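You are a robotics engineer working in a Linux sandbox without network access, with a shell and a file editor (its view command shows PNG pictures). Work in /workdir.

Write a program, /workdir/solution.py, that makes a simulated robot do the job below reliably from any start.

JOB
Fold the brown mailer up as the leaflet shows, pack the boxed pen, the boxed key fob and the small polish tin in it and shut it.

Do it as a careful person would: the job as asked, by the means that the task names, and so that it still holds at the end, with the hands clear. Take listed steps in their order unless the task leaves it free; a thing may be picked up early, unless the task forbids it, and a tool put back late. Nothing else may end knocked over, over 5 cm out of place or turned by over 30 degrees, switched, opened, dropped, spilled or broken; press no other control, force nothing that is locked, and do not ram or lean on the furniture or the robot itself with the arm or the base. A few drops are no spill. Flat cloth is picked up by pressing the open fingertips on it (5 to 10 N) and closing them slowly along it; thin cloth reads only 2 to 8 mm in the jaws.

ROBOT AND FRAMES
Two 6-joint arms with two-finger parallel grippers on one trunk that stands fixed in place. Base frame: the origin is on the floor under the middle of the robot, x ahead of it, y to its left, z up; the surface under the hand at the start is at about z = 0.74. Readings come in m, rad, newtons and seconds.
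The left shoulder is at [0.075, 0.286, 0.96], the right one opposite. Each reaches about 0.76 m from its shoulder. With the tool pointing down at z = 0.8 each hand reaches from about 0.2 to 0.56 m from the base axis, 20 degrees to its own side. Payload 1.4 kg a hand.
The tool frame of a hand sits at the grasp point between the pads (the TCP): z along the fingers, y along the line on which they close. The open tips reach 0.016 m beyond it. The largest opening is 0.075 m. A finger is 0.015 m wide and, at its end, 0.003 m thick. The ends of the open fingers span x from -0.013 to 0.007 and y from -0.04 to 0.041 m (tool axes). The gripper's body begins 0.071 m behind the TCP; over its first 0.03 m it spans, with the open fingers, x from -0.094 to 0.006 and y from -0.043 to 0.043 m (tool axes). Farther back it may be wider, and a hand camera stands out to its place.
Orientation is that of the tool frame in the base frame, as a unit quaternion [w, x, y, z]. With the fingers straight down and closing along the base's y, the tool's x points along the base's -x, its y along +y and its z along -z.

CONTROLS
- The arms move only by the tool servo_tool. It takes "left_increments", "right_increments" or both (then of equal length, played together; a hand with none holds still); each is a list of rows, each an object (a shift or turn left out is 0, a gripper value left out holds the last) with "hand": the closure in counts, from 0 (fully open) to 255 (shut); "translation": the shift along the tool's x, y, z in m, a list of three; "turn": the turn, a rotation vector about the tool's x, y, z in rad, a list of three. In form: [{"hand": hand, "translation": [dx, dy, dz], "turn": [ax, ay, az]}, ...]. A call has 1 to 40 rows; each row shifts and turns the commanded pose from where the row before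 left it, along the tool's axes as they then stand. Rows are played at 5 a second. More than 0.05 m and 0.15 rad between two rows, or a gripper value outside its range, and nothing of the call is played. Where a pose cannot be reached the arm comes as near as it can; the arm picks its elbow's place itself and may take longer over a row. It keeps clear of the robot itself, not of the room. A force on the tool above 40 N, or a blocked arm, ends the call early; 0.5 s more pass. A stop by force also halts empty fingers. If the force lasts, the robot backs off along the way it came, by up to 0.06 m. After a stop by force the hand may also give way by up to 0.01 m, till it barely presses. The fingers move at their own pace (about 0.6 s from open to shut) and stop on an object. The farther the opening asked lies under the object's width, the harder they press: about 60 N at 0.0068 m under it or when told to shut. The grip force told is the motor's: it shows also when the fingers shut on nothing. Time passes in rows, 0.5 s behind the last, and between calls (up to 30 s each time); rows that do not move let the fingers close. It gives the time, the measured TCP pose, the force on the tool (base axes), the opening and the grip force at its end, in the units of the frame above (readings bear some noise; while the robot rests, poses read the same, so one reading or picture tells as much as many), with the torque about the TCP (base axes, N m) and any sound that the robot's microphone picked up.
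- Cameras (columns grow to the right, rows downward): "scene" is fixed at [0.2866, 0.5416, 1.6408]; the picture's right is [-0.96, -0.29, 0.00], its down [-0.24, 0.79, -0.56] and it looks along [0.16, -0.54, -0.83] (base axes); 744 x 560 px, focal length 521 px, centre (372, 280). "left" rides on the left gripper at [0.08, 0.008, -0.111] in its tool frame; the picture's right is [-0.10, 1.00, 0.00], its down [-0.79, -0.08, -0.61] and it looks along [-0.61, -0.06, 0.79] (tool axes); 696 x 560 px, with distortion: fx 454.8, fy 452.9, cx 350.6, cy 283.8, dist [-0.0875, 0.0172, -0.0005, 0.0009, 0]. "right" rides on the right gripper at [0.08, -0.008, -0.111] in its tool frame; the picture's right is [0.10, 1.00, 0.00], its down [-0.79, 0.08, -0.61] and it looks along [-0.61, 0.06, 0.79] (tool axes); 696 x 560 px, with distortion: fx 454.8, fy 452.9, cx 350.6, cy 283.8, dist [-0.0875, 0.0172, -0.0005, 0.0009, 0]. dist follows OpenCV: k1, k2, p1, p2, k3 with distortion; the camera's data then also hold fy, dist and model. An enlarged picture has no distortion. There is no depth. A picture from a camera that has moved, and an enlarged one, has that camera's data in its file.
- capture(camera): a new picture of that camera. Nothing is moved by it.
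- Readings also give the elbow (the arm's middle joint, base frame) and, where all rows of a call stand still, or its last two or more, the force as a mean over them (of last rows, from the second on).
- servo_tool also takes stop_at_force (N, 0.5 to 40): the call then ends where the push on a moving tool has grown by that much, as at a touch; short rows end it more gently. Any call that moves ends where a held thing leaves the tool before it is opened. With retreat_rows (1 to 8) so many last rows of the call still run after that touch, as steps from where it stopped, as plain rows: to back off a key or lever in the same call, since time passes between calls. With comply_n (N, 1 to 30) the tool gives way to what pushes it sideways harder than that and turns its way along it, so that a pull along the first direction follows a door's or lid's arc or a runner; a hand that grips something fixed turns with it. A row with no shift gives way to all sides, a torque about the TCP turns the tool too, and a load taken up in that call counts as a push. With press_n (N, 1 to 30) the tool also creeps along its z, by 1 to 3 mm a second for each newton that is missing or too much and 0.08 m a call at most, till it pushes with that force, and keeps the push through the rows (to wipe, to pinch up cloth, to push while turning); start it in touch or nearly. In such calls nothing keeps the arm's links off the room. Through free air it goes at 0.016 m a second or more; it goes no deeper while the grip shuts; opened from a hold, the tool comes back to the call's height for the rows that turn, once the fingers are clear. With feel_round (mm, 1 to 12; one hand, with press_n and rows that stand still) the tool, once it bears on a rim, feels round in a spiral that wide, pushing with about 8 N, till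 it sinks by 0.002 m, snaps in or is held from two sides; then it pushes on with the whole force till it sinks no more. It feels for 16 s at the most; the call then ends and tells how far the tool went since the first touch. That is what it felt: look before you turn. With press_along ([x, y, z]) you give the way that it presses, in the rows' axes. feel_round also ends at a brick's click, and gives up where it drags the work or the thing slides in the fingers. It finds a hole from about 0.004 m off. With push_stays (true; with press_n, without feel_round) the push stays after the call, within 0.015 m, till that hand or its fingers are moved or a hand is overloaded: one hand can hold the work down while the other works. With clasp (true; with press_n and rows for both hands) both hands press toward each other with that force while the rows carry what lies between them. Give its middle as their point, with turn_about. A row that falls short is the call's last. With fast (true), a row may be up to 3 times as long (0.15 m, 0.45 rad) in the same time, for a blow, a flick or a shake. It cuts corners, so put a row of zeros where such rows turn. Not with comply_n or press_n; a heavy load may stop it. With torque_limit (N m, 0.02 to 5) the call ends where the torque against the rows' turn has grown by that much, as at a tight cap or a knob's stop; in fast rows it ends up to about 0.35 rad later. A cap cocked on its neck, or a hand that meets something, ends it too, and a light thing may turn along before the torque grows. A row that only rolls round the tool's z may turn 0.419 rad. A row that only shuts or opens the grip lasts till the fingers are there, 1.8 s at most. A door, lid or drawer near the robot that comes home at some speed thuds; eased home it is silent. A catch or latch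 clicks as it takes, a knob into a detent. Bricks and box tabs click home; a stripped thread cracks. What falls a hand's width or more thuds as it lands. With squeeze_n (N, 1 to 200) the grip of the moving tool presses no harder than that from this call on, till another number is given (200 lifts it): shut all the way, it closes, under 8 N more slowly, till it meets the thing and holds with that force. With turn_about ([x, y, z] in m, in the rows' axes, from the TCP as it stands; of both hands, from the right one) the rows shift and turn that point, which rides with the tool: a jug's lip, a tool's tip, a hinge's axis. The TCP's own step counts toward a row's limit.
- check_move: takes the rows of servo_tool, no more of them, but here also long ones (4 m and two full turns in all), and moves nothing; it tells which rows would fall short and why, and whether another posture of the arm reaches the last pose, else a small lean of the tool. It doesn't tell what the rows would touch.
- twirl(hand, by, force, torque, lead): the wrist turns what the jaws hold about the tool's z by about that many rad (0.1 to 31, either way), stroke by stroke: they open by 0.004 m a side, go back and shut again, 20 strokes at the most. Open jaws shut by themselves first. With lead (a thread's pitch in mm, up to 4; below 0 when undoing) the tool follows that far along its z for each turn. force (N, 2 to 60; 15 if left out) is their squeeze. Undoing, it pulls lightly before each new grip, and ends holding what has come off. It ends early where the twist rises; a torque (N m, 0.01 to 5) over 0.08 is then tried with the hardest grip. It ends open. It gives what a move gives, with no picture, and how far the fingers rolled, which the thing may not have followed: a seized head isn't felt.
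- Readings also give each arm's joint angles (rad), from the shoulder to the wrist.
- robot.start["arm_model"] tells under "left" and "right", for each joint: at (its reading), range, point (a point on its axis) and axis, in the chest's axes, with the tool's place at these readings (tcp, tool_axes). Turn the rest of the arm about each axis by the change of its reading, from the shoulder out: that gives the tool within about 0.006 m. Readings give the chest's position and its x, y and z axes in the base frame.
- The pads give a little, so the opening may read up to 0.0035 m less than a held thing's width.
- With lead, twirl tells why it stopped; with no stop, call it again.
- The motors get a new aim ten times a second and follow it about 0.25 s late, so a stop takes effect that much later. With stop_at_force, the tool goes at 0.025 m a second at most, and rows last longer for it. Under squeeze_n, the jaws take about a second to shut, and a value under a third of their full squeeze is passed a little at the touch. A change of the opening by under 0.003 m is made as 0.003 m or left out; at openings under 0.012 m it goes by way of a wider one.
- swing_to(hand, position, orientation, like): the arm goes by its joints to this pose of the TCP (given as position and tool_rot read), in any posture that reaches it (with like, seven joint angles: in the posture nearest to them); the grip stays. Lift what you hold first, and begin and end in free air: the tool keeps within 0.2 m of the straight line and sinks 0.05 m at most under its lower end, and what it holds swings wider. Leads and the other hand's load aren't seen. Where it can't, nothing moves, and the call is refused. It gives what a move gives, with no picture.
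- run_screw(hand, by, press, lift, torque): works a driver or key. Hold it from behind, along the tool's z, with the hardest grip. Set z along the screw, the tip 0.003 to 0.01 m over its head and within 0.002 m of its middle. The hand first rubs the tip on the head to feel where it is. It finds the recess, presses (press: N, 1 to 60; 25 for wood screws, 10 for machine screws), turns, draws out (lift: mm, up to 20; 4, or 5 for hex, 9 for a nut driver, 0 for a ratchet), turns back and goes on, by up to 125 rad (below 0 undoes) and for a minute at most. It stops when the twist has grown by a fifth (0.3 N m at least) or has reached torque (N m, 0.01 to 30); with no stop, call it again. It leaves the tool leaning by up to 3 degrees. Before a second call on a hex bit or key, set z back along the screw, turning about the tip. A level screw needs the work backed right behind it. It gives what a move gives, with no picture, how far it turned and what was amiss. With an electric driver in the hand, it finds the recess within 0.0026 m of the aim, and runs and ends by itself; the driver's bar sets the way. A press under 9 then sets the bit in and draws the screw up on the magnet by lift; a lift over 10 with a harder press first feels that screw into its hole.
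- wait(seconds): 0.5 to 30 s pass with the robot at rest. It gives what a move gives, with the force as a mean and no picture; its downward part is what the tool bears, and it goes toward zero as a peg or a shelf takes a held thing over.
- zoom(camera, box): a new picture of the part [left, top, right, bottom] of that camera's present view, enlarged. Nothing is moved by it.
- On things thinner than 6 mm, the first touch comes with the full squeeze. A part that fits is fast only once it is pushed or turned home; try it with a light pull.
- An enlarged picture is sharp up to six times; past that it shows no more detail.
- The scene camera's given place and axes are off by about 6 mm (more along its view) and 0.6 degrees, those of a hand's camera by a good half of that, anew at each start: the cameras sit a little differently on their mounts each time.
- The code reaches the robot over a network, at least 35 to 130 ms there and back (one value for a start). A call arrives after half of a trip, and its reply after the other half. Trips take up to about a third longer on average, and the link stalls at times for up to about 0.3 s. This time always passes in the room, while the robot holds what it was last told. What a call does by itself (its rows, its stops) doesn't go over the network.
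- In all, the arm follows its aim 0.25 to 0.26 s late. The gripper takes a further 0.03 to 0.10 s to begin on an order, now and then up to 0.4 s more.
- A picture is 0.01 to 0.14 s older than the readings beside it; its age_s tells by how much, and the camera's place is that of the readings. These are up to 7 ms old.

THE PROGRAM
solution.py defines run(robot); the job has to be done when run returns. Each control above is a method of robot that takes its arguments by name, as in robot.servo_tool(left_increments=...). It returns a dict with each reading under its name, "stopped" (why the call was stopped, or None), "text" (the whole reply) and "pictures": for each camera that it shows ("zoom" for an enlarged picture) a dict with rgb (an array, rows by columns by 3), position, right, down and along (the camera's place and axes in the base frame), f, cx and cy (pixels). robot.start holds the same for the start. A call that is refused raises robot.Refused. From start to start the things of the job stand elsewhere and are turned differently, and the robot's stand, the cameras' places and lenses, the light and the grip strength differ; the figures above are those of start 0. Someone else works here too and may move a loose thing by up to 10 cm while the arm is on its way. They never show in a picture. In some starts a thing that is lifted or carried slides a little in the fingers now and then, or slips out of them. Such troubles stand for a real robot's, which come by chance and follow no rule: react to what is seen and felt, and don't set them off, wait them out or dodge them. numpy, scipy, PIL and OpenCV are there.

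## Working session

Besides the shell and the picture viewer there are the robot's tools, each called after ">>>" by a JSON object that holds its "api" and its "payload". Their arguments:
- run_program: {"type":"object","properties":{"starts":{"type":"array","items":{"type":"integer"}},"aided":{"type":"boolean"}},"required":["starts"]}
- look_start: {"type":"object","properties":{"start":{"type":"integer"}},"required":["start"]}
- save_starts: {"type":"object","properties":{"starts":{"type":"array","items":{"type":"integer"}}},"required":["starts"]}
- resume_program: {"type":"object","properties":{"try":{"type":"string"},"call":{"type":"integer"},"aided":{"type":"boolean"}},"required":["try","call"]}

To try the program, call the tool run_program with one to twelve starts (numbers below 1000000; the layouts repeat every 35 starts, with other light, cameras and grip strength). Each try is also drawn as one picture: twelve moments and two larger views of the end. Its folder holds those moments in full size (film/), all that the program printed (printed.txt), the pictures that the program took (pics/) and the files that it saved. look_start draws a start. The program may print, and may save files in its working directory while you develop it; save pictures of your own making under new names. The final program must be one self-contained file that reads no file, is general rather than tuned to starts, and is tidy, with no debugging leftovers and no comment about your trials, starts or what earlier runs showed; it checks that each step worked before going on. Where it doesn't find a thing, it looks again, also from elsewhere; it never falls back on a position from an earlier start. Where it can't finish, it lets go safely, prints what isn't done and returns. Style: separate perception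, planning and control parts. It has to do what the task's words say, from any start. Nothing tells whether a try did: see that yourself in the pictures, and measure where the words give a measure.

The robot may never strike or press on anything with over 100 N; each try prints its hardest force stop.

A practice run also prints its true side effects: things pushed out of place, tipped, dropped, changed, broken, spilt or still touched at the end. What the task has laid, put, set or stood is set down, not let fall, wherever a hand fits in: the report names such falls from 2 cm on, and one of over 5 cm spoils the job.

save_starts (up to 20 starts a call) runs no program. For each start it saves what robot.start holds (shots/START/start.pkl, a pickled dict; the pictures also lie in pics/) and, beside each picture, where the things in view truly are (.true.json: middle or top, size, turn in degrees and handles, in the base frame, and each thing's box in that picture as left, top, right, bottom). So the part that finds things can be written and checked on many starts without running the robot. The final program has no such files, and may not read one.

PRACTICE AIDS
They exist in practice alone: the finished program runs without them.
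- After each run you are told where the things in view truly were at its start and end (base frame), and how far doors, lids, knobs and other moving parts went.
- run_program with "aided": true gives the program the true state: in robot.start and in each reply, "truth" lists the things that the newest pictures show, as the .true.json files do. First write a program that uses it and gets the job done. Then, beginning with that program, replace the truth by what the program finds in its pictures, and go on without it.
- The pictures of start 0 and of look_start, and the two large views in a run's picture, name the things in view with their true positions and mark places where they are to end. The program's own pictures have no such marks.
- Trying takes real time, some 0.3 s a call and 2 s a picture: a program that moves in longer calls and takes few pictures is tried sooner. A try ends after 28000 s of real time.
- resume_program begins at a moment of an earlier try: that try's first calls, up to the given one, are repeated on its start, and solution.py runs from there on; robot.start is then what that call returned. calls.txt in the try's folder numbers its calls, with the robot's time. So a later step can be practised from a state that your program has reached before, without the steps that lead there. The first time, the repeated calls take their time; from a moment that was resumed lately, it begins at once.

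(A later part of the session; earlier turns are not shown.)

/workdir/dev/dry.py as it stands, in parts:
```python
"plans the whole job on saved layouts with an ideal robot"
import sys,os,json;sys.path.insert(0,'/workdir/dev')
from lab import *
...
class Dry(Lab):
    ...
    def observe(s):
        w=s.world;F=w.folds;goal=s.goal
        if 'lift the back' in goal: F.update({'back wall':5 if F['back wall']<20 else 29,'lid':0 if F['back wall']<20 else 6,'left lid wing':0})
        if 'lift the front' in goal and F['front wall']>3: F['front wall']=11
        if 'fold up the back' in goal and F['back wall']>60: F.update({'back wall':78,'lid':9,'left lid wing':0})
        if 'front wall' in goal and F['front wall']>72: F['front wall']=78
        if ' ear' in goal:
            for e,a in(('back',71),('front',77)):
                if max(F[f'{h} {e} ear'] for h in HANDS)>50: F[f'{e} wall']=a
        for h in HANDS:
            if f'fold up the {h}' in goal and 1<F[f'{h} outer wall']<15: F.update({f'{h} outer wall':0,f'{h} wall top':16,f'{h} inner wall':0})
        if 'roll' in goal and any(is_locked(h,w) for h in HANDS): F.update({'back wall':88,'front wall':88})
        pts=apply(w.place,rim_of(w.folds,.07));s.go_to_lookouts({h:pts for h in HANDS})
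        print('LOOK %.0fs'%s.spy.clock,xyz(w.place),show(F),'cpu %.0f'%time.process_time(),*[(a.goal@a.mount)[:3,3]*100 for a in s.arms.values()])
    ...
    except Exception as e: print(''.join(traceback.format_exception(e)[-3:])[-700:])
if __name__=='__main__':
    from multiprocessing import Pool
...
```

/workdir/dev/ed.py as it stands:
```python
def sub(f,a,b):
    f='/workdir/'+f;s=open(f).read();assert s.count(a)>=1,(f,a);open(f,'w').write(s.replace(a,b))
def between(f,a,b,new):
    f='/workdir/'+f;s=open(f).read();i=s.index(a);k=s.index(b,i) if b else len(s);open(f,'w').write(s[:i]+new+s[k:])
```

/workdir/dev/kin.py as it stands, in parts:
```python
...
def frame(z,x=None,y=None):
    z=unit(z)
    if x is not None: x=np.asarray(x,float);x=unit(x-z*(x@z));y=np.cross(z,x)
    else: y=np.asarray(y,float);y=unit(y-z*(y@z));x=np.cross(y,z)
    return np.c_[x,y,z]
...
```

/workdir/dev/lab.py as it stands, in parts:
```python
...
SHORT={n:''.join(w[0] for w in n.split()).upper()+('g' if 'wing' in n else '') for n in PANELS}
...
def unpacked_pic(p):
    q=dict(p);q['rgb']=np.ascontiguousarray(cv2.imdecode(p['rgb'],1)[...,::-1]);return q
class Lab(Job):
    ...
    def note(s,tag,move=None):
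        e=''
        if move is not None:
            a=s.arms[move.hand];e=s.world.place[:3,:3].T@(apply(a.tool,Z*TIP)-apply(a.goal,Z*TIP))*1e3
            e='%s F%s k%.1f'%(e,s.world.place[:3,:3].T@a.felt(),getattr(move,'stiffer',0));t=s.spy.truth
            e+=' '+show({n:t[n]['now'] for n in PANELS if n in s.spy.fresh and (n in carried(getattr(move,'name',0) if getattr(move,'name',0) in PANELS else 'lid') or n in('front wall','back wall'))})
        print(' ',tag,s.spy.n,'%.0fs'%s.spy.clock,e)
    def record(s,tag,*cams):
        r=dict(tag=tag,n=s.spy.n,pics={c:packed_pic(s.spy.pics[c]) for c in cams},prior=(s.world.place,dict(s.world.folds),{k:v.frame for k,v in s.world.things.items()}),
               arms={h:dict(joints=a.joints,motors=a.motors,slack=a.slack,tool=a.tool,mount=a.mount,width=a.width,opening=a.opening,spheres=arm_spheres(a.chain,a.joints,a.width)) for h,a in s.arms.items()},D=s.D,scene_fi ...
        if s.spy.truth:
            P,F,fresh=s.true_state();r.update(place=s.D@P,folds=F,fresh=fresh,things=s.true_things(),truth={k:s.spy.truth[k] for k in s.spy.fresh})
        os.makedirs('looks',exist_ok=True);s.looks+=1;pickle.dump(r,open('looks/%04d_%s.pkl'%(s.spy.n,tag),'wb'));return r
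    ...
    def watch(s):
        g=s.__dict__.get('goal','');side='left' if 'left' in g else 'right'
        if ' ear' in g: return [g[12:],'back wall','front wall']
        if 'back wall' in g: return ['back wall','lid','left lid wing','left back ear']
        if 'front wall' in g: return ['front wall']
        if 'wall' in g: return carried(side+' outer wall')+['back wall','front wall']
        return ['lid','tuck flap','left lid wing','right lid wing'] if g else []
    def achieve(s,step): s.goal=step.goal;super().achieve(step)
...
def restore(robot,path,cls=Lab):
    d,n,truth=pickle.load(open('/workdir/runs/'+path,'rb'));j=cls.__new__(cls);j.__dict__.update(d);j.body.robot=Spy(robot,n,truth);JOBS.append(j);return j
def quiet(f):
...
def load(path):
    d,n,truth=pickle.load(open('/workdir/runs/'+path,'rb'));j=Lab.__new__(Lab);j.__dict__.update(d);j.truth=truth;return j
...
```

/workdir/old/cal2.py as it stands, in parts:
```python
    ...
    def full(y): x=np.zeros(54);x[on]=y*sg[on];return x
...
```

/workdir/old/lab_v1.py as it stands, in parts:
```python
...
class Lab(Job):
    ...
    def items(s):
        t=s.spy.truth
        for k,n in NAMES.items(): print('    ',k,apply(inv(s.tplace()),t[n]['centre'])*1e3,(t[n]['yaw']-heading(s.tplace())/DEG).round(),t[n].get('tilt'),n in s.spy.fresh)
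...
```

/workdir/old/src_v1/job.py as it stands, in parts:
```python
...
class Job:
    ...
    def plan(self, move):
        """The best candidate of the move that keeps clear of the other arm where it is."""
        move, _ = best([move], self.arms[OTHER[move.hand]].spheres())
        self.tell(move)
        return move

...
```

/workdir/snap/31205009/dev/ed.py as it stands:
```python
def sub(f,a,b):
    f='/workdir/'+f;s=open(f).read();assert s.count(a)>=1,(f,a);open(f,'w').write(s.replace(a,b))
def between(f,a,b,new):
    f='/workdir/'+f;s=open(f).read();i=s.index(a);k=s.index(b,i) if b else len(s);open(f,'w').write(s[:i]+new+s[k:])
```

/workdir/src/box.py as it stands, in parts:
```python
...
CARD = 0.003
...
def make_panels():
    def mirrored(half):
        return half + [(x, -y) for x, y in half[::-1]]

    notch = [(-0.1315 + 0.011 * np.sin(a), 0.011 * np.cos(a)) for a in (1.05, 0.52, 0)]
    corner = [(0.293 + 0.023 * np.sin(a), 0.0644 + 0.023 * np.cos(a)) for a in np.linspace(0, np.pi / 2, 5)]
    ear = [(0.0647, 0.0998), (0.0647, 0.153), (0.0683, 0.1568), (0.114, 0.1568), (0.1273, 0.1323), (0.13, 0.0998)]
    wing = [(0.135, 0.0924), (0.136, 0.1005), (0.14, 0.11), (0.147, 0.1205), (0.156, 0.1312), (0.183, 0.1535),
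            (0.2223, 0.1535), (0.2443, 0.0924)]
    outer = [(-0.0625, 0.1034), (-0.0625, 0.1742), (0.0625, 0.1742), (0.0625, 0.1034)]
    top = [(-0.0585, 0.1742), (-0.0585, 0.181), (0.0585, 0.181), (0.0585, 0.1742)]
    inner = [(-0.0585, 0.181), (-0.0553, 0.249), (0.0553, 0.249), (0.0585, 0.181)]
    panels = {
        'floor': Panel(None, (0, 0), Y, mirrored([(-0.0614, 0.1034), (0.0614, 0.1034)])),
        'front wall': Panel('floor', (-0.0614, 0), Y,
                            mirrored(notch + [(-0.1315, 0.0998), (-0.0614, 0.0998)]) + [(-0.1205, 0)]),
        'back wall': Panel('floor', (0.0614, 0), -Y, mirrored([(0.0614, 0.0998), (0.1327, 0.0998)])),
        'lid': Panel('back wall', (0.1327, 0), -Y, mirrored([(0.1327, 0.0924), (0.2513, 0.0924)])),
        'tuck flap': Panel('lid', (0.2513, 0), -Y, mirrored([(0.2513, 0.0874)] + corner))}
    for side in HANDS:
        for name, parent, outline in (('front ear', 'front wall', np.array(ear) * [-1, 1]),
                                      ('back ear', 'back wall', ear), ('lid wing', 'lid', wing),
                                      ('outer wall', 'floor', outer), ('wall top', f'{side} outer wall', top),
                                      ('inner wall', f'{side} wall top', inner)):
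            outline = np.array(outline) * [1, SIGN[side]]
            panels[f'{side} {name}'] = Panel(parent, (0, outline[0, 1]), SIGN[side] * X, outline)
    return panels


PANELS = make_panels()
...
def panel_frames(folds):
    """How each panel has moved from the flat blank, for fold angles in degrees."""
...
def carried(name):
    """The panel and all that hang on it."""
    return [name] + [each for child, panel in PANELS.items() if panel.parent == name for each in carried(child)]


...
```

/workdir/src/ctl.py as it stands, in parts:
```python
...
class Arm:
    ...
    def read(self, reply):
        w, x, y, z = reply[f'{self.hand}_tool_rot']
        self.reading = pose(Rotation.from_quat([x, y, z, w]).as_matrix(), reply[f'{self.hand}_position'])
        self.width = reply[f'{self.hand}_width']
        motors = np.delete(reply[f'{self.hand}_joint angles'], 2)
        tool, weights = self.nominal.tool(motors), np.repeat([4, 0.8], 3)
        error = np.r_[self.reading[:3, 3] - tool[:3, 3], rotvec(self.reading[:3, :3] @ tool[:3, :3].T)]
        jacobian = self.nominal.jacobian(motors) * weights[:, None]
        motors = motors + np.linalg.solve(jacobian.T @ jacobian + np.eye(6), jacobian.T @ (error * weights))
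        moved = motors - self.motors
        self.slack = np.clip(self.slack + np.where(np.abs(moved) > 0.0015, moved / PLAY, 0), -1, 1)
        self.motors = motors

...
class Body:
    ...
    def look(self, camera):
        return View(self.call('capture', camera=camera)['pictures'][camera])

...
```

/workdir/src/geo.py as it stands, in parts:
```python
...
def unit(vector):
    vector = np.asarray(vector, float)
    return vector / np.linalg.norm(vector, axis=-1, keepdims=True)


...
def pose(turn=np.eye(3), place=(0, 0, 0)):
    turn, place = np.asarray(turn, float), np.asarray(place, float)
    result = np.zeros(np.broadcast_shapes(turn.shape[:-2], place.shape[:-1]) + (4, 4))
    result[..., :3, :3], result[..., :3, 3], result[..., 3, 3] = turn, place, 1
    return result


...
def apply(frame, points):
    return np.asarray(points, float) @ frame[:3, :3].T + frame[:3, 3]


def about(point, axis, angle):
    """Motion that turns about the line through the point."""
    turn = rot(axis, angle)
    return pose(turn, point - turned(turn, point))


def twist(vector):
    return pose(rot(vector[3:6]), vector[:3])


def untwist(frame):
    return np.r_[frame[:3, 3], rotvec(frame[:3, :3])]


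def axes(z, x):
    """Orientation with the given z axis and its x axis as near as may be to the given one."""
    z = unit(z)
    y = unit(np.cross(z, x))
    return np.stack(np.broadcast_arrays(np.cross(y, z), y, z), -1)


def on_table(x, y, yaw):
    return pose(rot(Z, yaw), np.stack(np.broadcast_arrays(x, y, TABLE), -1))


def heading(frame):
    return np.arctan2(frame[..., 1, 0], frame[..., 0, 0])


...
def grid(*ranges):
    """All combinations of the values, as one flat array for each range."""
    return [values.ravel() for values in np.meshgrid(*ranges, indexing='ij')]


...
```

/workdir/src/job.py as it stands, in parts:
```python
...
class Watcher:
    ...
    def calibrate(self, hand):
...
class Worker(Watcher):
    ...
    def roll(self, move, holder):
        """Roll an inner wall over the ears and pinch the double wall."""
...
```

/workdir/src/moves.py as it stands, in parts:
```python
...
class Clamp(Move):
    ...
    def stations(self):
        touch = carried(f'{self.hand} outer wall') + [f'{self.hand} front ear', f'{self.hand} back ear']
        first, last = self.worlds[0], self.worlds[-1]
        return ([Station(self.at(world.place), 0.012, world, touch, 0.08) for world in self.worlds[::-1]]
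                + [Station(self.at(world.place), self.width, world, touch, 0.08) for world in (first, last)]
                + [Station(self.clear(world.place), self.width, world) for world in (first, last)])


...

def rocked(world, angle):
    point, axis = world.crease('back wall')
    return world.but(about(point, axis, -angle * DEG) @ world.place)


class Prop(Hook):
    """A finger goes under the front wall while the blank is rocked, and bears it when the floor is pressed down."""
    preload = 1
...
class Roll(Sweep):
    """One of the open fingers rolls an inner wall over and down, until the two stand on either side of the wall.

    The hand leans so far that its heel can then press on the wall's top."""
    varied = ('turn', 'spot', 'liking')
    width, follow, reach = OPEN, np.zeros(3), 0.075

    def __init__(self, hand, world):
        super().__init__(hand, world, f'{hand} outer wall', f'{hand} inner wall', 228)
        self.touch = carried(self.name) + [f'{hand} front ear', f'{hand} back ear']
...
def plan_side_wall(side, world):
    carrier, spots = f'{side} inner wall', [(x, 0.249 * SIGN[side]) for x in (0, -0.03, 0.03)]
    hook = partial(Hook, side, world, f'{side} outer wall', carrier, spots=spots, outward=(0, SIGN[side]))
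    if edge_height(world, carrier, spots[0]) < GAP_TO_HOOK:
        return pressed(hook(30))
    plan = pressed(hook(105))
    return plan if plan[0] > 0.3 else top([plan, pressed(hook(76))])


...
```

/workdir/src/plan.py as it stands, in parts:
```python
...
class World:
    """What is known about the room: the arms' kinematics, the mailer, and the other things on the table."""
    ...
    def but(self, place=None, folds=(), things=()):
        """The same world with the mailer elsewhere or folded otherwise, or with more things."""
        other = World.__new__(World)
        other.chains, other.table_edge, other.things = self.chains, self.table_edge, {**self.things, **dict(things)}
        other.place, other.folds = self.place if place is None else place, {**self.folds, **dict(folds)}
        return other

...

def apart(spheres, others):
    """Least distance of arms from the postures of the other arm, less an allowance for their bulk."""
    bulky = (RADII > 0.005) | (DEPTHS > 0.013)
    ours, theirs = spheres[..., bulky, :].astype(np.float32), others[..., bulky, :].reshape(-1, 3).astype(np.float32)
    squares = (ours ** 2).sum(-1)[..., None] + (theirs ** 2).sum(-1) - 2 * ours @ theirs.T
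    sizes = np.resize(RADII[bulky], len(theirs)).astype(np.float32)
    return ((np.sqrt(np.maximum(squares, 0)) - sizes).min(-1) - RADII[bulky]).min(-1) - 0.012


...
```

View /tmp/m.png

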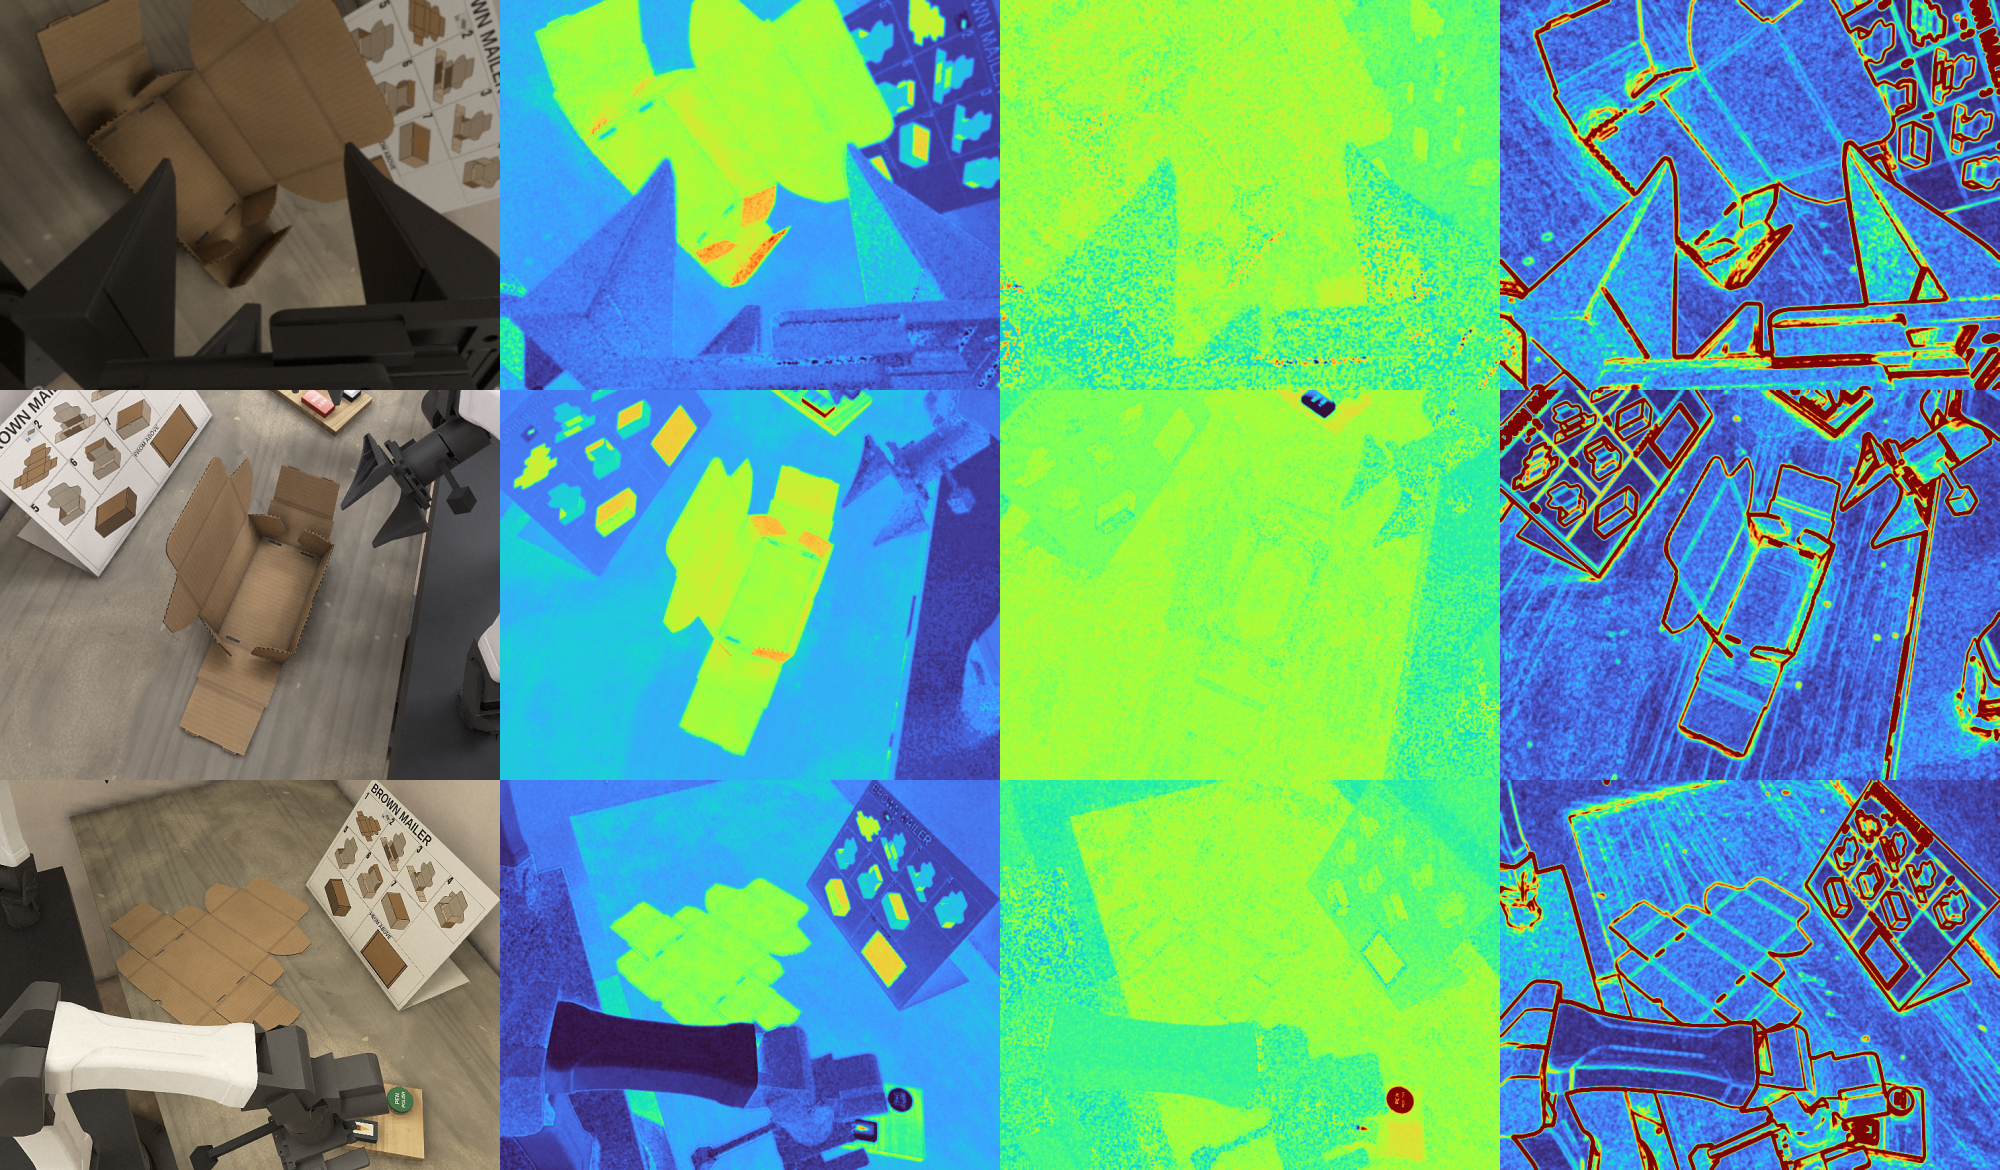

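```bash
cd /workdir; cp src/see.py /tmp/see_old.py; cat > src/see.py <<'E'
from plan import *
# ======================================================================================================================
# Perception: pictures
# ======================================================================================================================

WARMER = np.array([0.125, 0.16])
FINGERTIP = np.array([0.0068, 0.0388, 0.0145])


def blurred(image, sigma):
    return cv2.GaussianBlur(image.astype(np.float32), (0, 0), sigma)


def sample(image, pixels, border=0):
    flat = np.asarray(pixels, np.float32).reshape(-1, pixels.shape[-2], 2)
    values = cv2.remap(image, flat, None, cv2.INTER_LINEAR, borderValue=border)
    return values.reshape(pixels.shape[:-1] + image.shape[2:])


def square(size):
    return np.ones((size, size), np.uint8)


class View:
    """A picture without distortion, and the pose of its camera."""

    def __init__(self, picture):
        self.pose = pose(axes(picture['along'], picture['right']), picture['position'])
        self.focal = np.array([picture['f'], picture.get('fy', picture['f'])])
        self.centre = np.array([picture['cx'], picture['cy']]) - 0.5
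        rgb = np.ascontiguousarray(picture['rgb'])
        if np.any(picture.get('dist')):
            matrix = np.c_[np.eye(3, 2) * self.focal, np.r_[self.centre, 1]]
            rgb = cv2.undistort(rgb, matrix, np.asarray(picture['dist'], float))
        self.size, self.rgb = np.array(rgb.shape[1::-1]), blurred(rgb, 0.8)
        self.logs = np.log(self.rgb + 6)
        self.chroma = -np.diff(self.logs)

    def local(self, points):
        return (points - self.pose[:3, 3]) @ self.pose[:3, :3]

    def pixels(self, points):
        local = self.local(points)
        return local[..., :2] / np.maximum(local[..., 2:], 0.01) * self.focal + self.centre

    def tint(self, place):
        """The card's colour in this camera, from the flat blank."""
        spots = np.column_stack(grid(np.linspace(-0.1, 0.26, 25), np.linspace(-0.08, 0.08, 12), [CARD]))
        pixels = self.pixels(apply(place, spots))
        return sample(self.chroma, pixels)[sample(self.rgb, pixels)[:, 0] > 95]

    def prepare(self, tint, arms):
        """Work out the maps for the fits. Warmth is 0 on card and -1 on the table; hue grows from red to green."""
        warmth, hue = np.array([WARMER, WARMER[::-1] * [-1, 1]]) / (WARMER @ WARMER)
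        self.warmth, self.hue = (((self.chroma - tint) @ way).astype(np.float32) for way in (warmth, hue))
        near = np.zeros(self.warmth.shape, np.uint8)
        for spheres in arms:
            for pixel, depth, radius in zip(self.pixels(spheres), self.local(spheres)[:, 2], RADII):
                if depth > 0.03:
                    cv2.circle(near, pixel.round().astype(int).tolist(), int(self.focal[0] * (1.3 * radius + 0.008) / depth), 1, -1)
        smooth, red = blurred(self.warmth, 1.5), self.rgb[..., 0]
        robot = (smooth < -1.25) & ((near > 0) | (red < 100)) | (red < 65) & (smooth < -0.5) | (red < 25)
        robot = cv2.morphologyEx(cv2.morphologyEx(robot.astype(np.uint8), cv2.MORPH_OPEN, square(7)), cv2.MORPH_CLOSE, square(7))
        self.open = 1 - cv2.dilate(cv2.copyMakeBorder(robot[2:-2, 2:-2], 2, 2, 2, 2, cv2.BORDER_CONSTANT, value=1), square(9))
        self.open = self.open.astype(np.float32)
        self.card = np.clip(np.minimum(3 * self.warmth + 1.5, 4 - 8 * np.abs(blurred(self.hue, 1))), -1, 1)
        channels = np.dstack([self.logs[..., 1], 0.35 * self.warmth])
        across, down = (cv2.Sobel(channels, cv2.CV_32F, *order) / 8 for order in ((1, 0), (0, 1)))
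        self.tensor = blurred(np.dstack([(across * across).sum(2), 2 * (across * down).sum(2), (down * down).sum(2)]), 1)
        return self

    def contrast(self, pixels, normals):
        """From 0 to 1, how strongly the picture changes across lines with these normals."""
        tensor, (x, y) = sample(self.tensor, pixels), np.moveaxis(normals, -1, 0)
        energy = tensor[..., 0] * x * x + tensor[..., 1] * x * y + tensor[..., 2] * y * y
        return np.sqrt(np.maximum(energy - 0.2 * (tensor[..., 0] + tensor[..., 2]), 0))


def camera_mount(hand):
    """Nominal pose of a hand's camera in its tool frame."""
    return pose(axes([-0.6092, -0.0595 * SIGN[hand], 0.7908], [-0.0975 * SIGN[hand], 0.9952, 0]),
                [0.0805, 0.0078 * SIGN[hand], -0.111])


# ======================================================================================================================
# Perception: the state of the mailer, as its x and y in mm, its yaw, its rocking and its folds in degrees
# ======================================================================================================================

HINGES = list(PANELS)[1:]
PARTS = ['x', 'y', 'yaw', 'rocking'] + HINGES
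SPANS = {'front wall': (-4, 100), 'back wall': (-4, 100), 'lid': (-75, 100), 'flap': (-30, 130), 'ear': (-25, 125),
         'wing': (-25, 150), 'outer wall': (-4, 96), 'top': (-20, 110), 'inner wall': (-25, 120), 'rocking': (0, 40)}
LIMITS = np.array([next((span for key, span in SPANS.items() if part.endswith(key)), (-1e4, 1e4)) for part in PARTS]).T


def state_of(world):
    rocking = np.arcsin(-world.place[2, 0]) / DEG
    level = rocked(world, -rocking).place
    return np.array([*level[:2, 3] * 1000, heading(level) / DEG, rocking] + [world.folds[name] for name in HINGES])


def frames_of(states):
    """Frames of all panels for each of the states."""
    x, y, yaw, rocking, *folds = np.moveaxis(states, -1, 0)
    place = on_table(x / 1000, y / 1000, yaw * DEG) @ about(PANELS['back wall'].hinge, Y, rocking * DEG)
    return np.stack([place @ frame for frame in panel_frames({'floor': 0, **dict(zip(HINGES, folds))}).values()], -3)


class Model:
    """Points along the panels' edges, and a simple polygon for each panel, all halfway through the card."""

    def __init__(self, spacing):
        rows, polygons = [], []
        for k, (name, panel) in enumerate(PANELS.items()):
            for first, last in zip(panel.outline, np.roll(panel.outline, -1, 0)):
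                length, (dx, dy) = np.linalg.norm(last - first), unit(last - first)
                count = max(round(length / spacing), 1)
                for point in first + np.outer(np.arange(count) + 0.5, last - first) / count:
                    beyond = [other for other, each in PANELS.items() if each.parent == name
                              and (each.sides @ np.r_[point + np.array([dy, -dx]) * 0.0008, 1]).max() < 0]
                    crease = panel.parent and abs((point - panel.hinge[:2]) @ panel.outward[:2]) < 1e-4
                    if not beyond:
                        rows.append((k, bool(crease), length / count * 100, *point, CARD / 2, dy, -dx, 0))
            hull = panel.outline[ConvexHull(panel.outline).vertices]
            while len(hull) > 6:
                before, after = np.roll(hull, 1, 0) - hull, np.roll(hull, -1, 0) - hull
                hull = np.delete(hull, np.abs(before[:, 0] * after[:, 1] - before[:, 1] * after[:, 0]).argmin(), 0)
            polygons.append(np.c_[hull, np.full(len(hull), CARD / 2)][np.arange(7) % len(hull)])
        rows, self.polygons = np.array(rows), np.array(polygons)
        self.owner, self.crease, self.length = rows[:, 0].astype(int), rows[:, 1] > 0, rows[:, 2]
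        self.points, self.outward = rows[:, 3:6], rows[:, 6:]

    def corners(self, frames):
        return self.polygons @ np.swapaxes(frames[..., :3, :3], -1, -2) + frames[..., None, :3, 3]

    def edges(self, frames):
        """The points, and at each the directions out of its panel and along the panel's normal."""
        x, y, normal, origin = (frames[..., :3, k].astype(np.float32)[..., self.owner, :] for k in range(4))
        points, outward = self.points.astype(np.float32), self.outward.astype(np.float32)
        return (origin + x * points[:, :1] + y * points[:, 1:2] + normal * points[:, 2:],
                x * outward[:, :1] + y * outward[:, 1:2], normal)

    def visible(self, frames, points, eye):
        """Whether each of the points lies outside the shadows that the panels cast from the eye."""
        corners, normals = self.corners(frames) - eye, frames[..., None, :3, 2]
        distances = (normals * corners[..., :1, :]).sum(-1, keepdims=True)
        sides = np.cross(corners[..., :-1, :], corners[..., 1:, :])
        planes = np.concatenate([unit(sides), normals], -2) * np.sign(distances)
        planes = np.concatenate([planes, np.zeros_like(planes[..., :1]) - 0.0005], -1)
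        planes[..., -1, 3] = -np.abs(distances[..., 0, 0]) - 0.002
        rays = np.concatenate([points - eye, np.ones_like(points[..., :1])], -1).astype(np.float32)
        values = planes.astype(np.float32).reshape(len(frames), -1, 4) @ np.swapaxes(rays, -1, -2)
        return values.reshape(*planes.shape[:-1], -1).min(-2).max(-2) < 0


COARSE, FINE = Model(0.014), Model(0.006)


def direction(shares):
    return np.array([shares.get(part, 0) for part in PARTS], float)


def bends():
    """Ways in which the folds may have changed: each by itself, and pairs that keep the outer panel's slope."""
    ways = [{'back wall': 1, 'lid': -1}, {'back wall': 1, 'rocking': 1}, {'rocking': 1}, {'back wall': 1}, {'lid': 1},
            {'front wall': 1}, {'lid': 1, 'tuck flap': -1}, {'tuck flap': 1}]
    for side in HANDS:
        outer, top, inner = carried(f'{side} outer wall')
        ways += [{outer: 1}, {outer: 1, top: -1}, {top: 1}, {inner: 1}, {outer: 1, inner: -1}]
        ways += [{f'{side} {name}': 1} for name in ('front ear', 'back ear', 'lid wing')]
    return [direction(way) for way in ways]


BENDS, SLIDES = bends(), [direction({part: 1}) for part in ('x', 'y', 'yaw')]


class Fit:
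    """Fits the model of the mailer to some views, and corrects their cameras' poses by up to about the given errors."""
    shrink = 3

    def __init__(self, views, errors, guesses):
        self.views, self.errors, self.guesses = views, [np.repeat(error, 3) for error in errors], np.array(guesses)
        self.cameras, self.maps = [view.pose for view in views], []
        for view in views:
            depth = view.local(np.r_[guesses[0][:2] / 1000, TABLE + 0.04])[2]
            width, height = view.size // self.shrink
            evidence = np.where(view.open > 0, view.card, np.maximum(view.card, 0))[:height * self.shrink, :width * self.shrink]
            evidence = cv2.resize(evidence, (width, height), interpolation=cv2.INTER_AREA)
            self.maps.append(evidence * np.float32(100 * self.shrink * depth / view.focal[0]) ** 2)

    def covering(self, frames):
        """For each state, the area of card that its outline covers in the views less that of other things, in cm²."""
        corners, totals = COARSE.corners(frames), np.zeros(len(frames))
        for view, evidence in zip(self.views, self.maps):
            polygons = (16 * ((view.pixels(corners[..., :6, :]) + 0.5) / self.shrink - 0.5)).round().astype(np.int32)
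            moving = np.ptp(polygons, axis=0).any((1, 2))
            still = np.zeros(evidence.shape, np.uint8)
            for polygon in polygons[0, ~moving]:
                cv2.fillPoly(still, [polygon], 1, shift=4)
            for k, some in enumerate(polygons[:, moving]):
                mask = still.copy()
                for polygon in some:
                    cv2.fillPoly(mask, [polygon], 1, shift=4)
                totals[k] += cv2.mean(evidence, mask)[0] * cv2.countNonZero(mask)
        return totals

    def matching(self, frames):
        """For each state, the length of its edges that show in the views less that of those which should, in cm."""
        points, outward, normals = COARSE.edges(frames)
        along, totals = np.cross(normals, outward), 0
        for view in self.views:
            pixels = view.pixels(points)
            across = unit(view.pixels(points + 0.002 * along) - pixels + 1e-6)[..., ::-1] * [1, -1]
            contrast = np.max([view.contrast(pixels + step * across, across) for step in (-1.5, 1.5)], 0) ** 2
            shown = COARSE.visible(frames, points, view.pose[:3, 3]) * sample(view.open, pixels)
            totals += (shown * (contrast / (contrast + 0.03 ** 2) - np.where(COARSE.crease, 0.2, 0.45))) @ COARSE.length
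        return totals

    def score(self, states, edges=True):
        frames = frames_of(states)
        sunk = np.maximum(TABLE - 0.003 - COARSE.corners(frames)[..., 2].min((1, 2)), 0)
        surprise = np.abs(states[:, None] - self.guesses).min(1)
        return (self.covering(frames) + (1.5 * self.matching(frames) if edges else 0) - 5000 * sunk
                - np.minimum(0.12 * surprise, 3 + 0.01 * surprise).sum(1))

    def scan(self, state, way, span=200, edges=True):
        """The best state along a way."""
        reach = np.linalg.norm(np.ptp(COARSE.corners(frames_of(np.array([state, state + way]))), axis=0), axis=-1).max()
        step = np.clip(0.007 / reach, 1.5, 5)
        states = state + np.outer(np.arange(-int(span / step), int(span / step) + 1) * step, way)
        states = states[np.all((way == 0) | (states > LIMITS[0] - 1e-6) & (states < LIMITS[1] + 1e-6), 1)]
        if edges:
            rough = self.score(states, False)
            states = states[rough > rough.max() - 60]
        return states[self.score(states, edges).argmax()]

    def measure(self, view, frames, reach):
        """How many pixels each edge point of the model lies off an edge in the view, across which way, and its weight."""
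        points, outward, normals = (each[0] for each in FINE.edges(frames[:1]))
        pixels = view.pixels(points)
        across = unit(view.pixels(points + 0.002 * np.cross(normals, outward)) - pixels + 1e-6)[:, ::-1] * [1, -1]
        across *= np.sign(((view.pixels(points + 0.002 * outward) - pixels) * across).sum(1, keepdims=True))
        thickness = np.abs(((view.pixels(points + normals * CARD / 2) - pixels) * across).sum(1))
        cut_shows = ((view.pose[:3, 3] - points) * outward).sum(1) > 0
        steps = np.arange(-reach - 1, reach + 1.1, 0.5)
        lines = (pixels + across * thickness[:, None])[:, None] + steps[:, None] * across[:, None]
        free, warmth = sample(view.open, lines) > 0.99, np.minimum(sample(view.warmth, lines), 0.3)
        outline = (warmth[:, :-4] - warmth[:, 4:]) * free[:, 2:-2]
        beyond = points + unit(points - view.pose[:3, 3]) * 0.5 + 0.01 * outward
        on_rim = (outline.max(1) > 0.25) & FINE.visible(frames[:1], beyond[None], view.pose[:3, 3])[0]
        inner = view.contrast(lines - (across * (thickness * cut_shows)[:, None])[:, None], across[:, None]) * free
        strength = np.where(on_rim[:, None], outline, 6 * inner[:, 2:-2])
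        peak = np.clip((strength * np.exp(-0.5 * (steps[2:-2] / reach) ** 2)).argmax(1), 1, len(steps) - 6)
        before, top, after = (strength[np.arange(len(peak)), peak + k] for k in (-1, 0, 1))
        offsets = steps[2:-2][peak] + 0.5 * np.clip(0.5 * (before - after) / np.minimum(before - 2 * top + after, -1e-6), -1, 1)
        shown = FINE.visible(frames[:1], points[None], view.pose[:3, 3])[0] & (sample(view.open, pixels) > 0.99)
        weights = (top > 0.2) * (top >= np.maximum(before, after)) * np.where(on_rim, 1, np.where(FINE.crease, 0.1, 0.35))
        return offsets, across, weights * shown, shown

    def refine(self, state, reaches=(7, 4, 3), freedom=10):
        """Least squares on the edges near the model's; freedom is how far each part of the state may easily move."""
        count, first = len(state), state
        for reach in reaches:
            frames = frames_of(state + np.eye(count + 1, count, -1) * 0.1)
            points, rows, offsets, weights, shown = FINE.edges(frames)[0].astype(float), [], [], [], []
            moved = [untwist(inv(camera) @ view.pose) for camera, view in zip(self.cameras, self.views)]
            for k, view in enumerate(self.views):
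                offset, across, weight, seen = self.measure(view, frames, reach)
                local = view.local(points[0])
                slope = np.c_[across * view.focal, -(across * view.focal * local[:, :2]).sum(1) / local[:, 2]] / local[:, 2:]
                row = np.zeros((len(local), count + 6 * len(self.views)))
                row[:, :count] = 10 * ((view.local(points[1:]) - local) * slope).sum(-1).T
                row[:, count + 6 * k:][:, :6] = np.c_[-slope, np.cross(slope, local)]
                rows, offsets, weights, shown = rows + [row], offsets + [offset], weights + [weight], shown + [seen]
            rows, offsets, weights = map(np.concatenate, (rows, offsets, weights))
            prior = np.concatenate([np.broadcast_to(freedom, count), *self.errors]) ** -2.0
            drift, step = np.concatenate([state - first, *moved]), np.zeros(rows.shape[1])
            for _ in range(5):
                robust = weights / (1 + ((offsets - rows @ step) / max(reach / 3, 1)) ** 2) ** 2 / max(reach / 3, 1) ** 2 / 2
                self.information = rows.T @ (rows * robust[:, None])
                step = np.linalg.solve(self.information + np.diag(prior), rows.T @ (robust * offsets) - prior * drift)
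            state = np.clip(state + step[:count], *LIMITS)
            for view, change in zip(self.views, step[count:].reshape(-1, 6)):
                view.pose = view.pose @ twist(change)
        cuts = np.array(shown) & ~FINE.crease
        found = cuts & ((weights > 0) & (np.abs(offsets - rows @ step) < 2)).reshape(cuts.shape)
        self.found, self.share = found.sum(), found.sum() / max(cuts.sum(), 1)
        self.missing = np.bincount(FINE.owner, (cuts & ~found).sum(0)), np.bincount(FINE.owner, cuts.sum(0))
        self.spread = np.sqrt(np.diag(np.linalg.inv(self.information + np.diag(prior))))[:count]
        return state

    def slide(self, state):
        for _ in range(5):
            before = state
            for way, span in zip(SLIDES, (120, 120, 30)):
                state = self.scan(state, way, span, False)
            if np.array_equal(state, before):
                break
        return state

    def bend(self, state):
        for _ in range(4):
            before = state = self.refine(state)
            for way in BENDS:
                state = self.scan(state, way)
            if np.abs(state - before).max() < 5.1:
                break
        return self.refine(state)

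    def solve(self):
        """The state that explains the views best, starting from each guess where it is and where it may have slid."""
        results = []
        for slid, guess in [(slid, guess) for slid in (False, True) for guess in self.guesses]:
            for view, camera in zip(self.views, self.cameras):
                view.pose = camera
            state = self.bend(self.slide(guess) if slid else guess)
            results.append((self.score(state[None])[0], state, self.share, [view.pose for view in self.views]))
            if self.share > 0.85:
                break
        self.results = results
        _, state, _, poses = max(results, key=lambda result: result[0])
        for view, camera in zip(self.views, poses):
            view.pose = camera
        return self.refine(state, (3,))
E
python3 - <<'E'
import sys;sys.path.insert(0,'/workdir/dev')
from ed import *
sub('/workdir/src/moves.py','''def rocked(world, angle):
    point, axis = world.crease('back wall')
    return world.but(about(point, axis, -angle * DEG) @ world.place)


''','')
sub('/workdir/src/plan.py','''def apart(spheres, others):''','''def rocked(world, angle):
    """The world with the blank tipped back on its back crease."""
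    point, axis = world.crease('back wall')
    return world.but(about(point, axis, -angle * DEG) @ world.place)


def apart(spheres, others):''')
E
cat > dev/ev.py <<'E'
"evaluates the state fit on recorded looks"
import sys,glob;sys.path.insert(0,'/workdir/dev')
from lab import *
def poses(r):
    return {c:(r['scene_fix']@View(unpacked_pic(r['pics'][c])).pose if c=='scene' else r['arms'][c]['tool']@r['arms'][c]['mount']) for c in r['pics']}
@functools.cache
def tints(d):
    if not glob.glob(d+'/*flat.pkl'): d=glob.glob('/workdir/runs/08[78]_'+d.split('/')[-2].split('_')[1]+'/looks')[0]
    T={}
    for f in sorted(glob.glob(d+'/*flat.pkl')+glob.glob(d+'/*calibrate.pkl')):
        r=pickle.load(open(f,'rb'))
        for c,C in poses(r).items(): v=View(unpacked_pic(r['pics'][c]));v.pose=C;T.setdefault(c,[]).append(v.tint(r['place']))
    return {c:np.median(np.concatenate(a),0) for c,a in T.items()}
def views_of(f,r):
    T=tints(os.path.dirname(f));V=[]
    for c,C in poses(r).items(): v=View(unpacked_pic(r['pics'][c]));v.pose=C;V.append(v.prepare(T[c],[a['spheres'] for a in r['arms'].values()]))
    return V,[(.0004,.0006) if c=='scene' else (.002,.006) for c in r['pics']]
def st(P,F): w=World();w.place,w.folds=P,F;return state_of(w)
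def draw(V,state,truth=None):
    out=[]
    for v in V:
        im=np.ascontiguousarray(v.rgb.astype(np.uint8)[...,::-1]);im[v.open==0,0]=160
        for s,col in((truth,(0,0,255)),(state,(0,255,0))):
            if s is None: continue
            fr=frames_of(s[None]);P=FINE.edges(fr)[0];k=FINE.visible(fr,P,v.pose[:3,3])[0]
            for p in v.pixels(P[0][k]): cv2.circle(im,tuple(int(a*8) for a in np.clip(p,-9e3,9e3)),11,col,-1,cv2.LINE_AA,3)
        out.append(im[:560,:696])
    return np.hstack(out)
def one(a):
    f,prev=a;r=pickle.load(open(f,'rb'));t0=time.process_time();V,E=views_of(f,r);G=[st(*r['prior'][:2])]
    if prev:
        p=pickle.load(open(prev,'rb'));g=st(r['prior'][0],p['folds'])
        if np.abs(g-G[0]).max()>3: G.append(g)
    fit=Fit(V,E,G);s=fit.solve();t=st(r['place'],r['folds']);d=s-t
    for h in HANDS:
        i,j=PARTS.index(h+' wall top'),PARTS.index(h+' inner wall');d[j]+=d[i];d[i]=0
    e=' '.join('%s%.0f/%.0f%s'%(SHORT[n],s[k],t[k],'' if n in r['fresh'] else '?') for k,n in enumerate(PARTS) if k>3 and abs(d[k])>3 and (n in r['fresh'] or abs(d[k])>8))
    cv2.imwrite('/tmp/ev/%s_%s.jpg'%(f.split('/')[-3],f[-14:-4].strip('/')),draw(V,s,t))
    return '%s %s sh%.2f n%d %.1fs %s %s'%(f.split('/')[-3][2:].replace('start',''),os.path.basename(f)[:4],fit.share,len(fit.results),time.process_time()-t0,d[:4].round(1) if np.abs(d[:4]).max()>1.5 else '',e)
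if __name__=='__main__':
    from multiprocessing import Pool
    os.makedirs('/tmp/ev',exist_ok=True);J=[]
    for a in sys.argv[1:]:
        a,_,only=a.partition(':')
        for d in sorted(glob.glob('/workdir/runs/'+a)):
            fs=sorted(glob.glob(d+'/looks/*look.pkl'));J+=[j for j in zip(fs,[None]+fs) if not only or os.path.basename(j[0])[:4] in only]
    with Pool(2) as p:
        for l in p.imap(one,J): print(l,flush=True)
E
python3 dev/ev.py 087_start0
```

```text
Traceback (most recent call last):
  File "<stdin>", line 3, in <module>
  File "/workdir/dev/ed.py", line 2, in sub
    f='/workdir/'+f;s=open(f).read();assert s.count(a)>=1,(f,a);open(f,'w').write(s.replace(a,b))
                      ~~~~^^^
FileNotFoundError: [Errno 2] No such file or directory: '/workdir//workdir/src/moves.py'
multiprocessing.pool.RemoteTraceback: 
"""
Traceback (most recent call last):
  File "/workdir/dev/ev.py", line 30, in one
    f,prev=a;r=pickle.load(open(f,'rb'));t0=time.process_time();V,E=views_of(f,r);G=[st(*r['prior'][:2])]
                                                                                     ~~^^^^^^^^^^^^^^^^^
  File "/workdir/dev/ev.py", line 18, in st
    def st(P,F): w=World();w.place,w.folds=P,F;return state_of(w)
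                                                      ~~~~~~~~^^^
  File "/workdir/src/see.py", line 98, in state_of
    level = rocked(world, -rocking).place
            ^^^^^^
NameError: name 'rocked' is not defined
"""

The above exception was the direct cause of the following exception:

Traceback (most recent call last):
  File "/workdir/dev/ev.py", line 48, in <module>
    for l in p.imap(one,J): print(l,flush=True)
             ~~~~~~^^^^^^^
NameError: name 'rocked' is not defined
```

```bash
cd /workdir; python3 - <<'E'
import sys;sys.path.insert(0,'/workdir/dev')
from ed import *
sub('src/moves.py','''def rocked(world, angle):
    point, axis = world.crease('back wall')
    return world.but(about(point, axis, -angle * DEG) @ world.place)


''','')
sub('src/plan.py','''def apart(spheres, others):''','''def rocked(world, angle):
    """The world with the blank tipped back on its back crease."""
    point, axis = world.crease('back wall')
    return world.but(about(point, axis, -angle * DEG) @ world.place)


def apart(spheres, others):''')
E
python3 dev/ev.py 087_start0 2>&1 | tail -40
```

```text
7_0 0039 sh0.72 n2 1.4s  
7_0 0068 sh0.72 n2 1.8s  
7_0 0097 sh0.70 n4 2.0s  
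7_0 0125 sh0.68 n4 1.9s [-2.   0.8 -0.2  3.9] 
7_0 0155 sh0.70 n4 3.6s  
7_0 0183 sh0.67 n2 2.1s  
7_0 0204 sh0.68 n2 2.3s [-10.   -0.2  -0.1  26. ] L-1/-53?
7_0 0234 sh0.66 n4 4.5s  
7_0 0268 sh0.66 n4 2.7s  
7_0 0292 sh0.66 n4 2.0s  
7_0 0318 sh0.68 n4 3.8s  
7_0 0347 sh0.51 n4 5.4s  
7_0 0373 sh0.72 n4 3.7s  
7_0 0401 sh0.72 n2 2.0s  RIW-0/-0
7_0 0431 sh0.67 n4 4.1s  LBE61/85?
7_0 0457 sh0.71 n4 3.4s  
7_0 0464 sh0.70 n2 1.1s  
7_0 0480 sh0.69 n4 2.1s  
7_0 0507 sh0.71 n4 2.0s  
7_0 0533 sh0.67 n4 2.1s  
7_0 0560 sh0.69 n4 4.4s  RIW2/-0
7_0 0591 sh0.71 n4 2.8s  
7_0 0621 sh0.73 n4 2.0s  LOW0/11?
7_0 0650 sh0.72 n4 2.8s  RFE71/80? RIW-2/1
7_0 0676 sh0.71 n4 2.0s  RFE71/80? RIW1/1
7_0 0705 sh0.71 n4 3.3s  RFE70/80?
7_0 0754 sh0.68 n4 3.8s  
7_0 0799 sh0.69 n4 3.7s  RFE62/80?
7_0 0847 sh0.69 n4 2.8s  
7_0 0891 sh0.74 n4 4.8s  
```

```bash
cd /workdir; python3 dev/ev.py 087_start9 087_start15 087_start17 '088*' 2>&1 | awk 'NF>5'; python3 -c "
import cv2,numpy as np
cv2.imwrite('/tmp/m.png',np.vstack([cv2.imread('/tmp/ev/087_start0_%s_look.jpg'%n) for n in ('0347','0799')]))"
```

```text
7_9 0065 sh0.66 n4 3.2s [-0.2 -0.9  0.   3.3] LFE5/0
7_9 0092 sh0.62 n4 3.7s [ 0.1 -1.5 -0.1  0. ] 
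7_9 0103 sh0.64 n2 1.2s [-0.3 -1.9 -0.2  0. ] LLWg4/1
7_9 0133 sh0.59 n4 2.1s  LFE4/-0
7_9 0164 sh0.58 n4 2.1s  TF3/0 LFE3/-0
7_9 0187 sh0.63 n2 1.3s  LFE4/-0
7_9 0243 sh0.62 n4 2.9s [-0.5 -1.5 -0.2  0. ] 
7_9 0327 sh0.63 n4 5.3s  RBE49/85?
7_9 0616 sh0.66 n4 2.0s  RIW0/-1
7_9 0645 sh0.68 n4 2.9s  RIW-1/1
7_9 0671 sh0.67 n4 2.1s  RIW-2/1
7_9 0696 sh0.68 n4 2.1s  RIW-0/1
7_9 0756 sh0.66 n2 2.1s  RBE69/48?
7_9 0804 sh0.68 n4 3.7s  RBE73/48?
7_9 0850 sh0.66 n4 3.6s  LIW4/3
7_9 0895 sh0.67 n4 3.8s  LIW5/3
7_17 0040 sh0.68 n2 1.3s [ 0.1  0.2 -0.4  1.7] 
7_17 0070 sh0.64 n4 2.2s [-0.9 -0.7 -0.1  6.5] L-1/-12? RIW-4/-0
7_17 0100 sh0.65 n4 2.0s [-0.8 -0.2 -0.1  5.2] L-1/-10?
7_17 0129 sh0.65 n4 2.0s [-0.6 -0.2 -0.1  5.7] L-2/-11? RFE-4/-0
7_17 0159 sh0.65 n4 1.9s [-0.5 -0.5 -0.   6.8] L-1/-13? RFE-3/0
7_17 0189 sh0.62 n4 2.0s [-1.3 -0.6 -0.1  8.3] L-1/-17? RFE-4/0
7_17 0220 sh0.64 n4 1.9s [-0.8 -0.9 -0.3  9.9] L0/-20?
7_17 0249 sh0.63 n4 2.0s [-0.6 -0.4 -0.3  8.1] L-0/-17?
8_11 0452 sh0.68 n4 2.6s  LOW3/-0
8_19 0447 sh0.64 n4 1.9s  LIW12/30
8_2 0039 sh0.69 n2 1.3s  ROW3/0 RIW-4/0
8_2 0209 sh0.64 n4 3.0s [-2.2  0.  -0.6  7. ] ROW4/0 RIW1/-0
8_2 0314 sh0.65 n4 3.5s [-2.  -0.2 -0.5  6.2] ROW3/-0 RIW2/12
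8_2 0428 sh0.64 n4 3.2s [-2.2 -0.1 -0.6  6.9] ROW3/0 RIW9/12
8_5 0315 sh0.67 n2 2.0s  RIW11/23
8_5 0428 sh0.69 n4 4.0s  LIW11/0?
```

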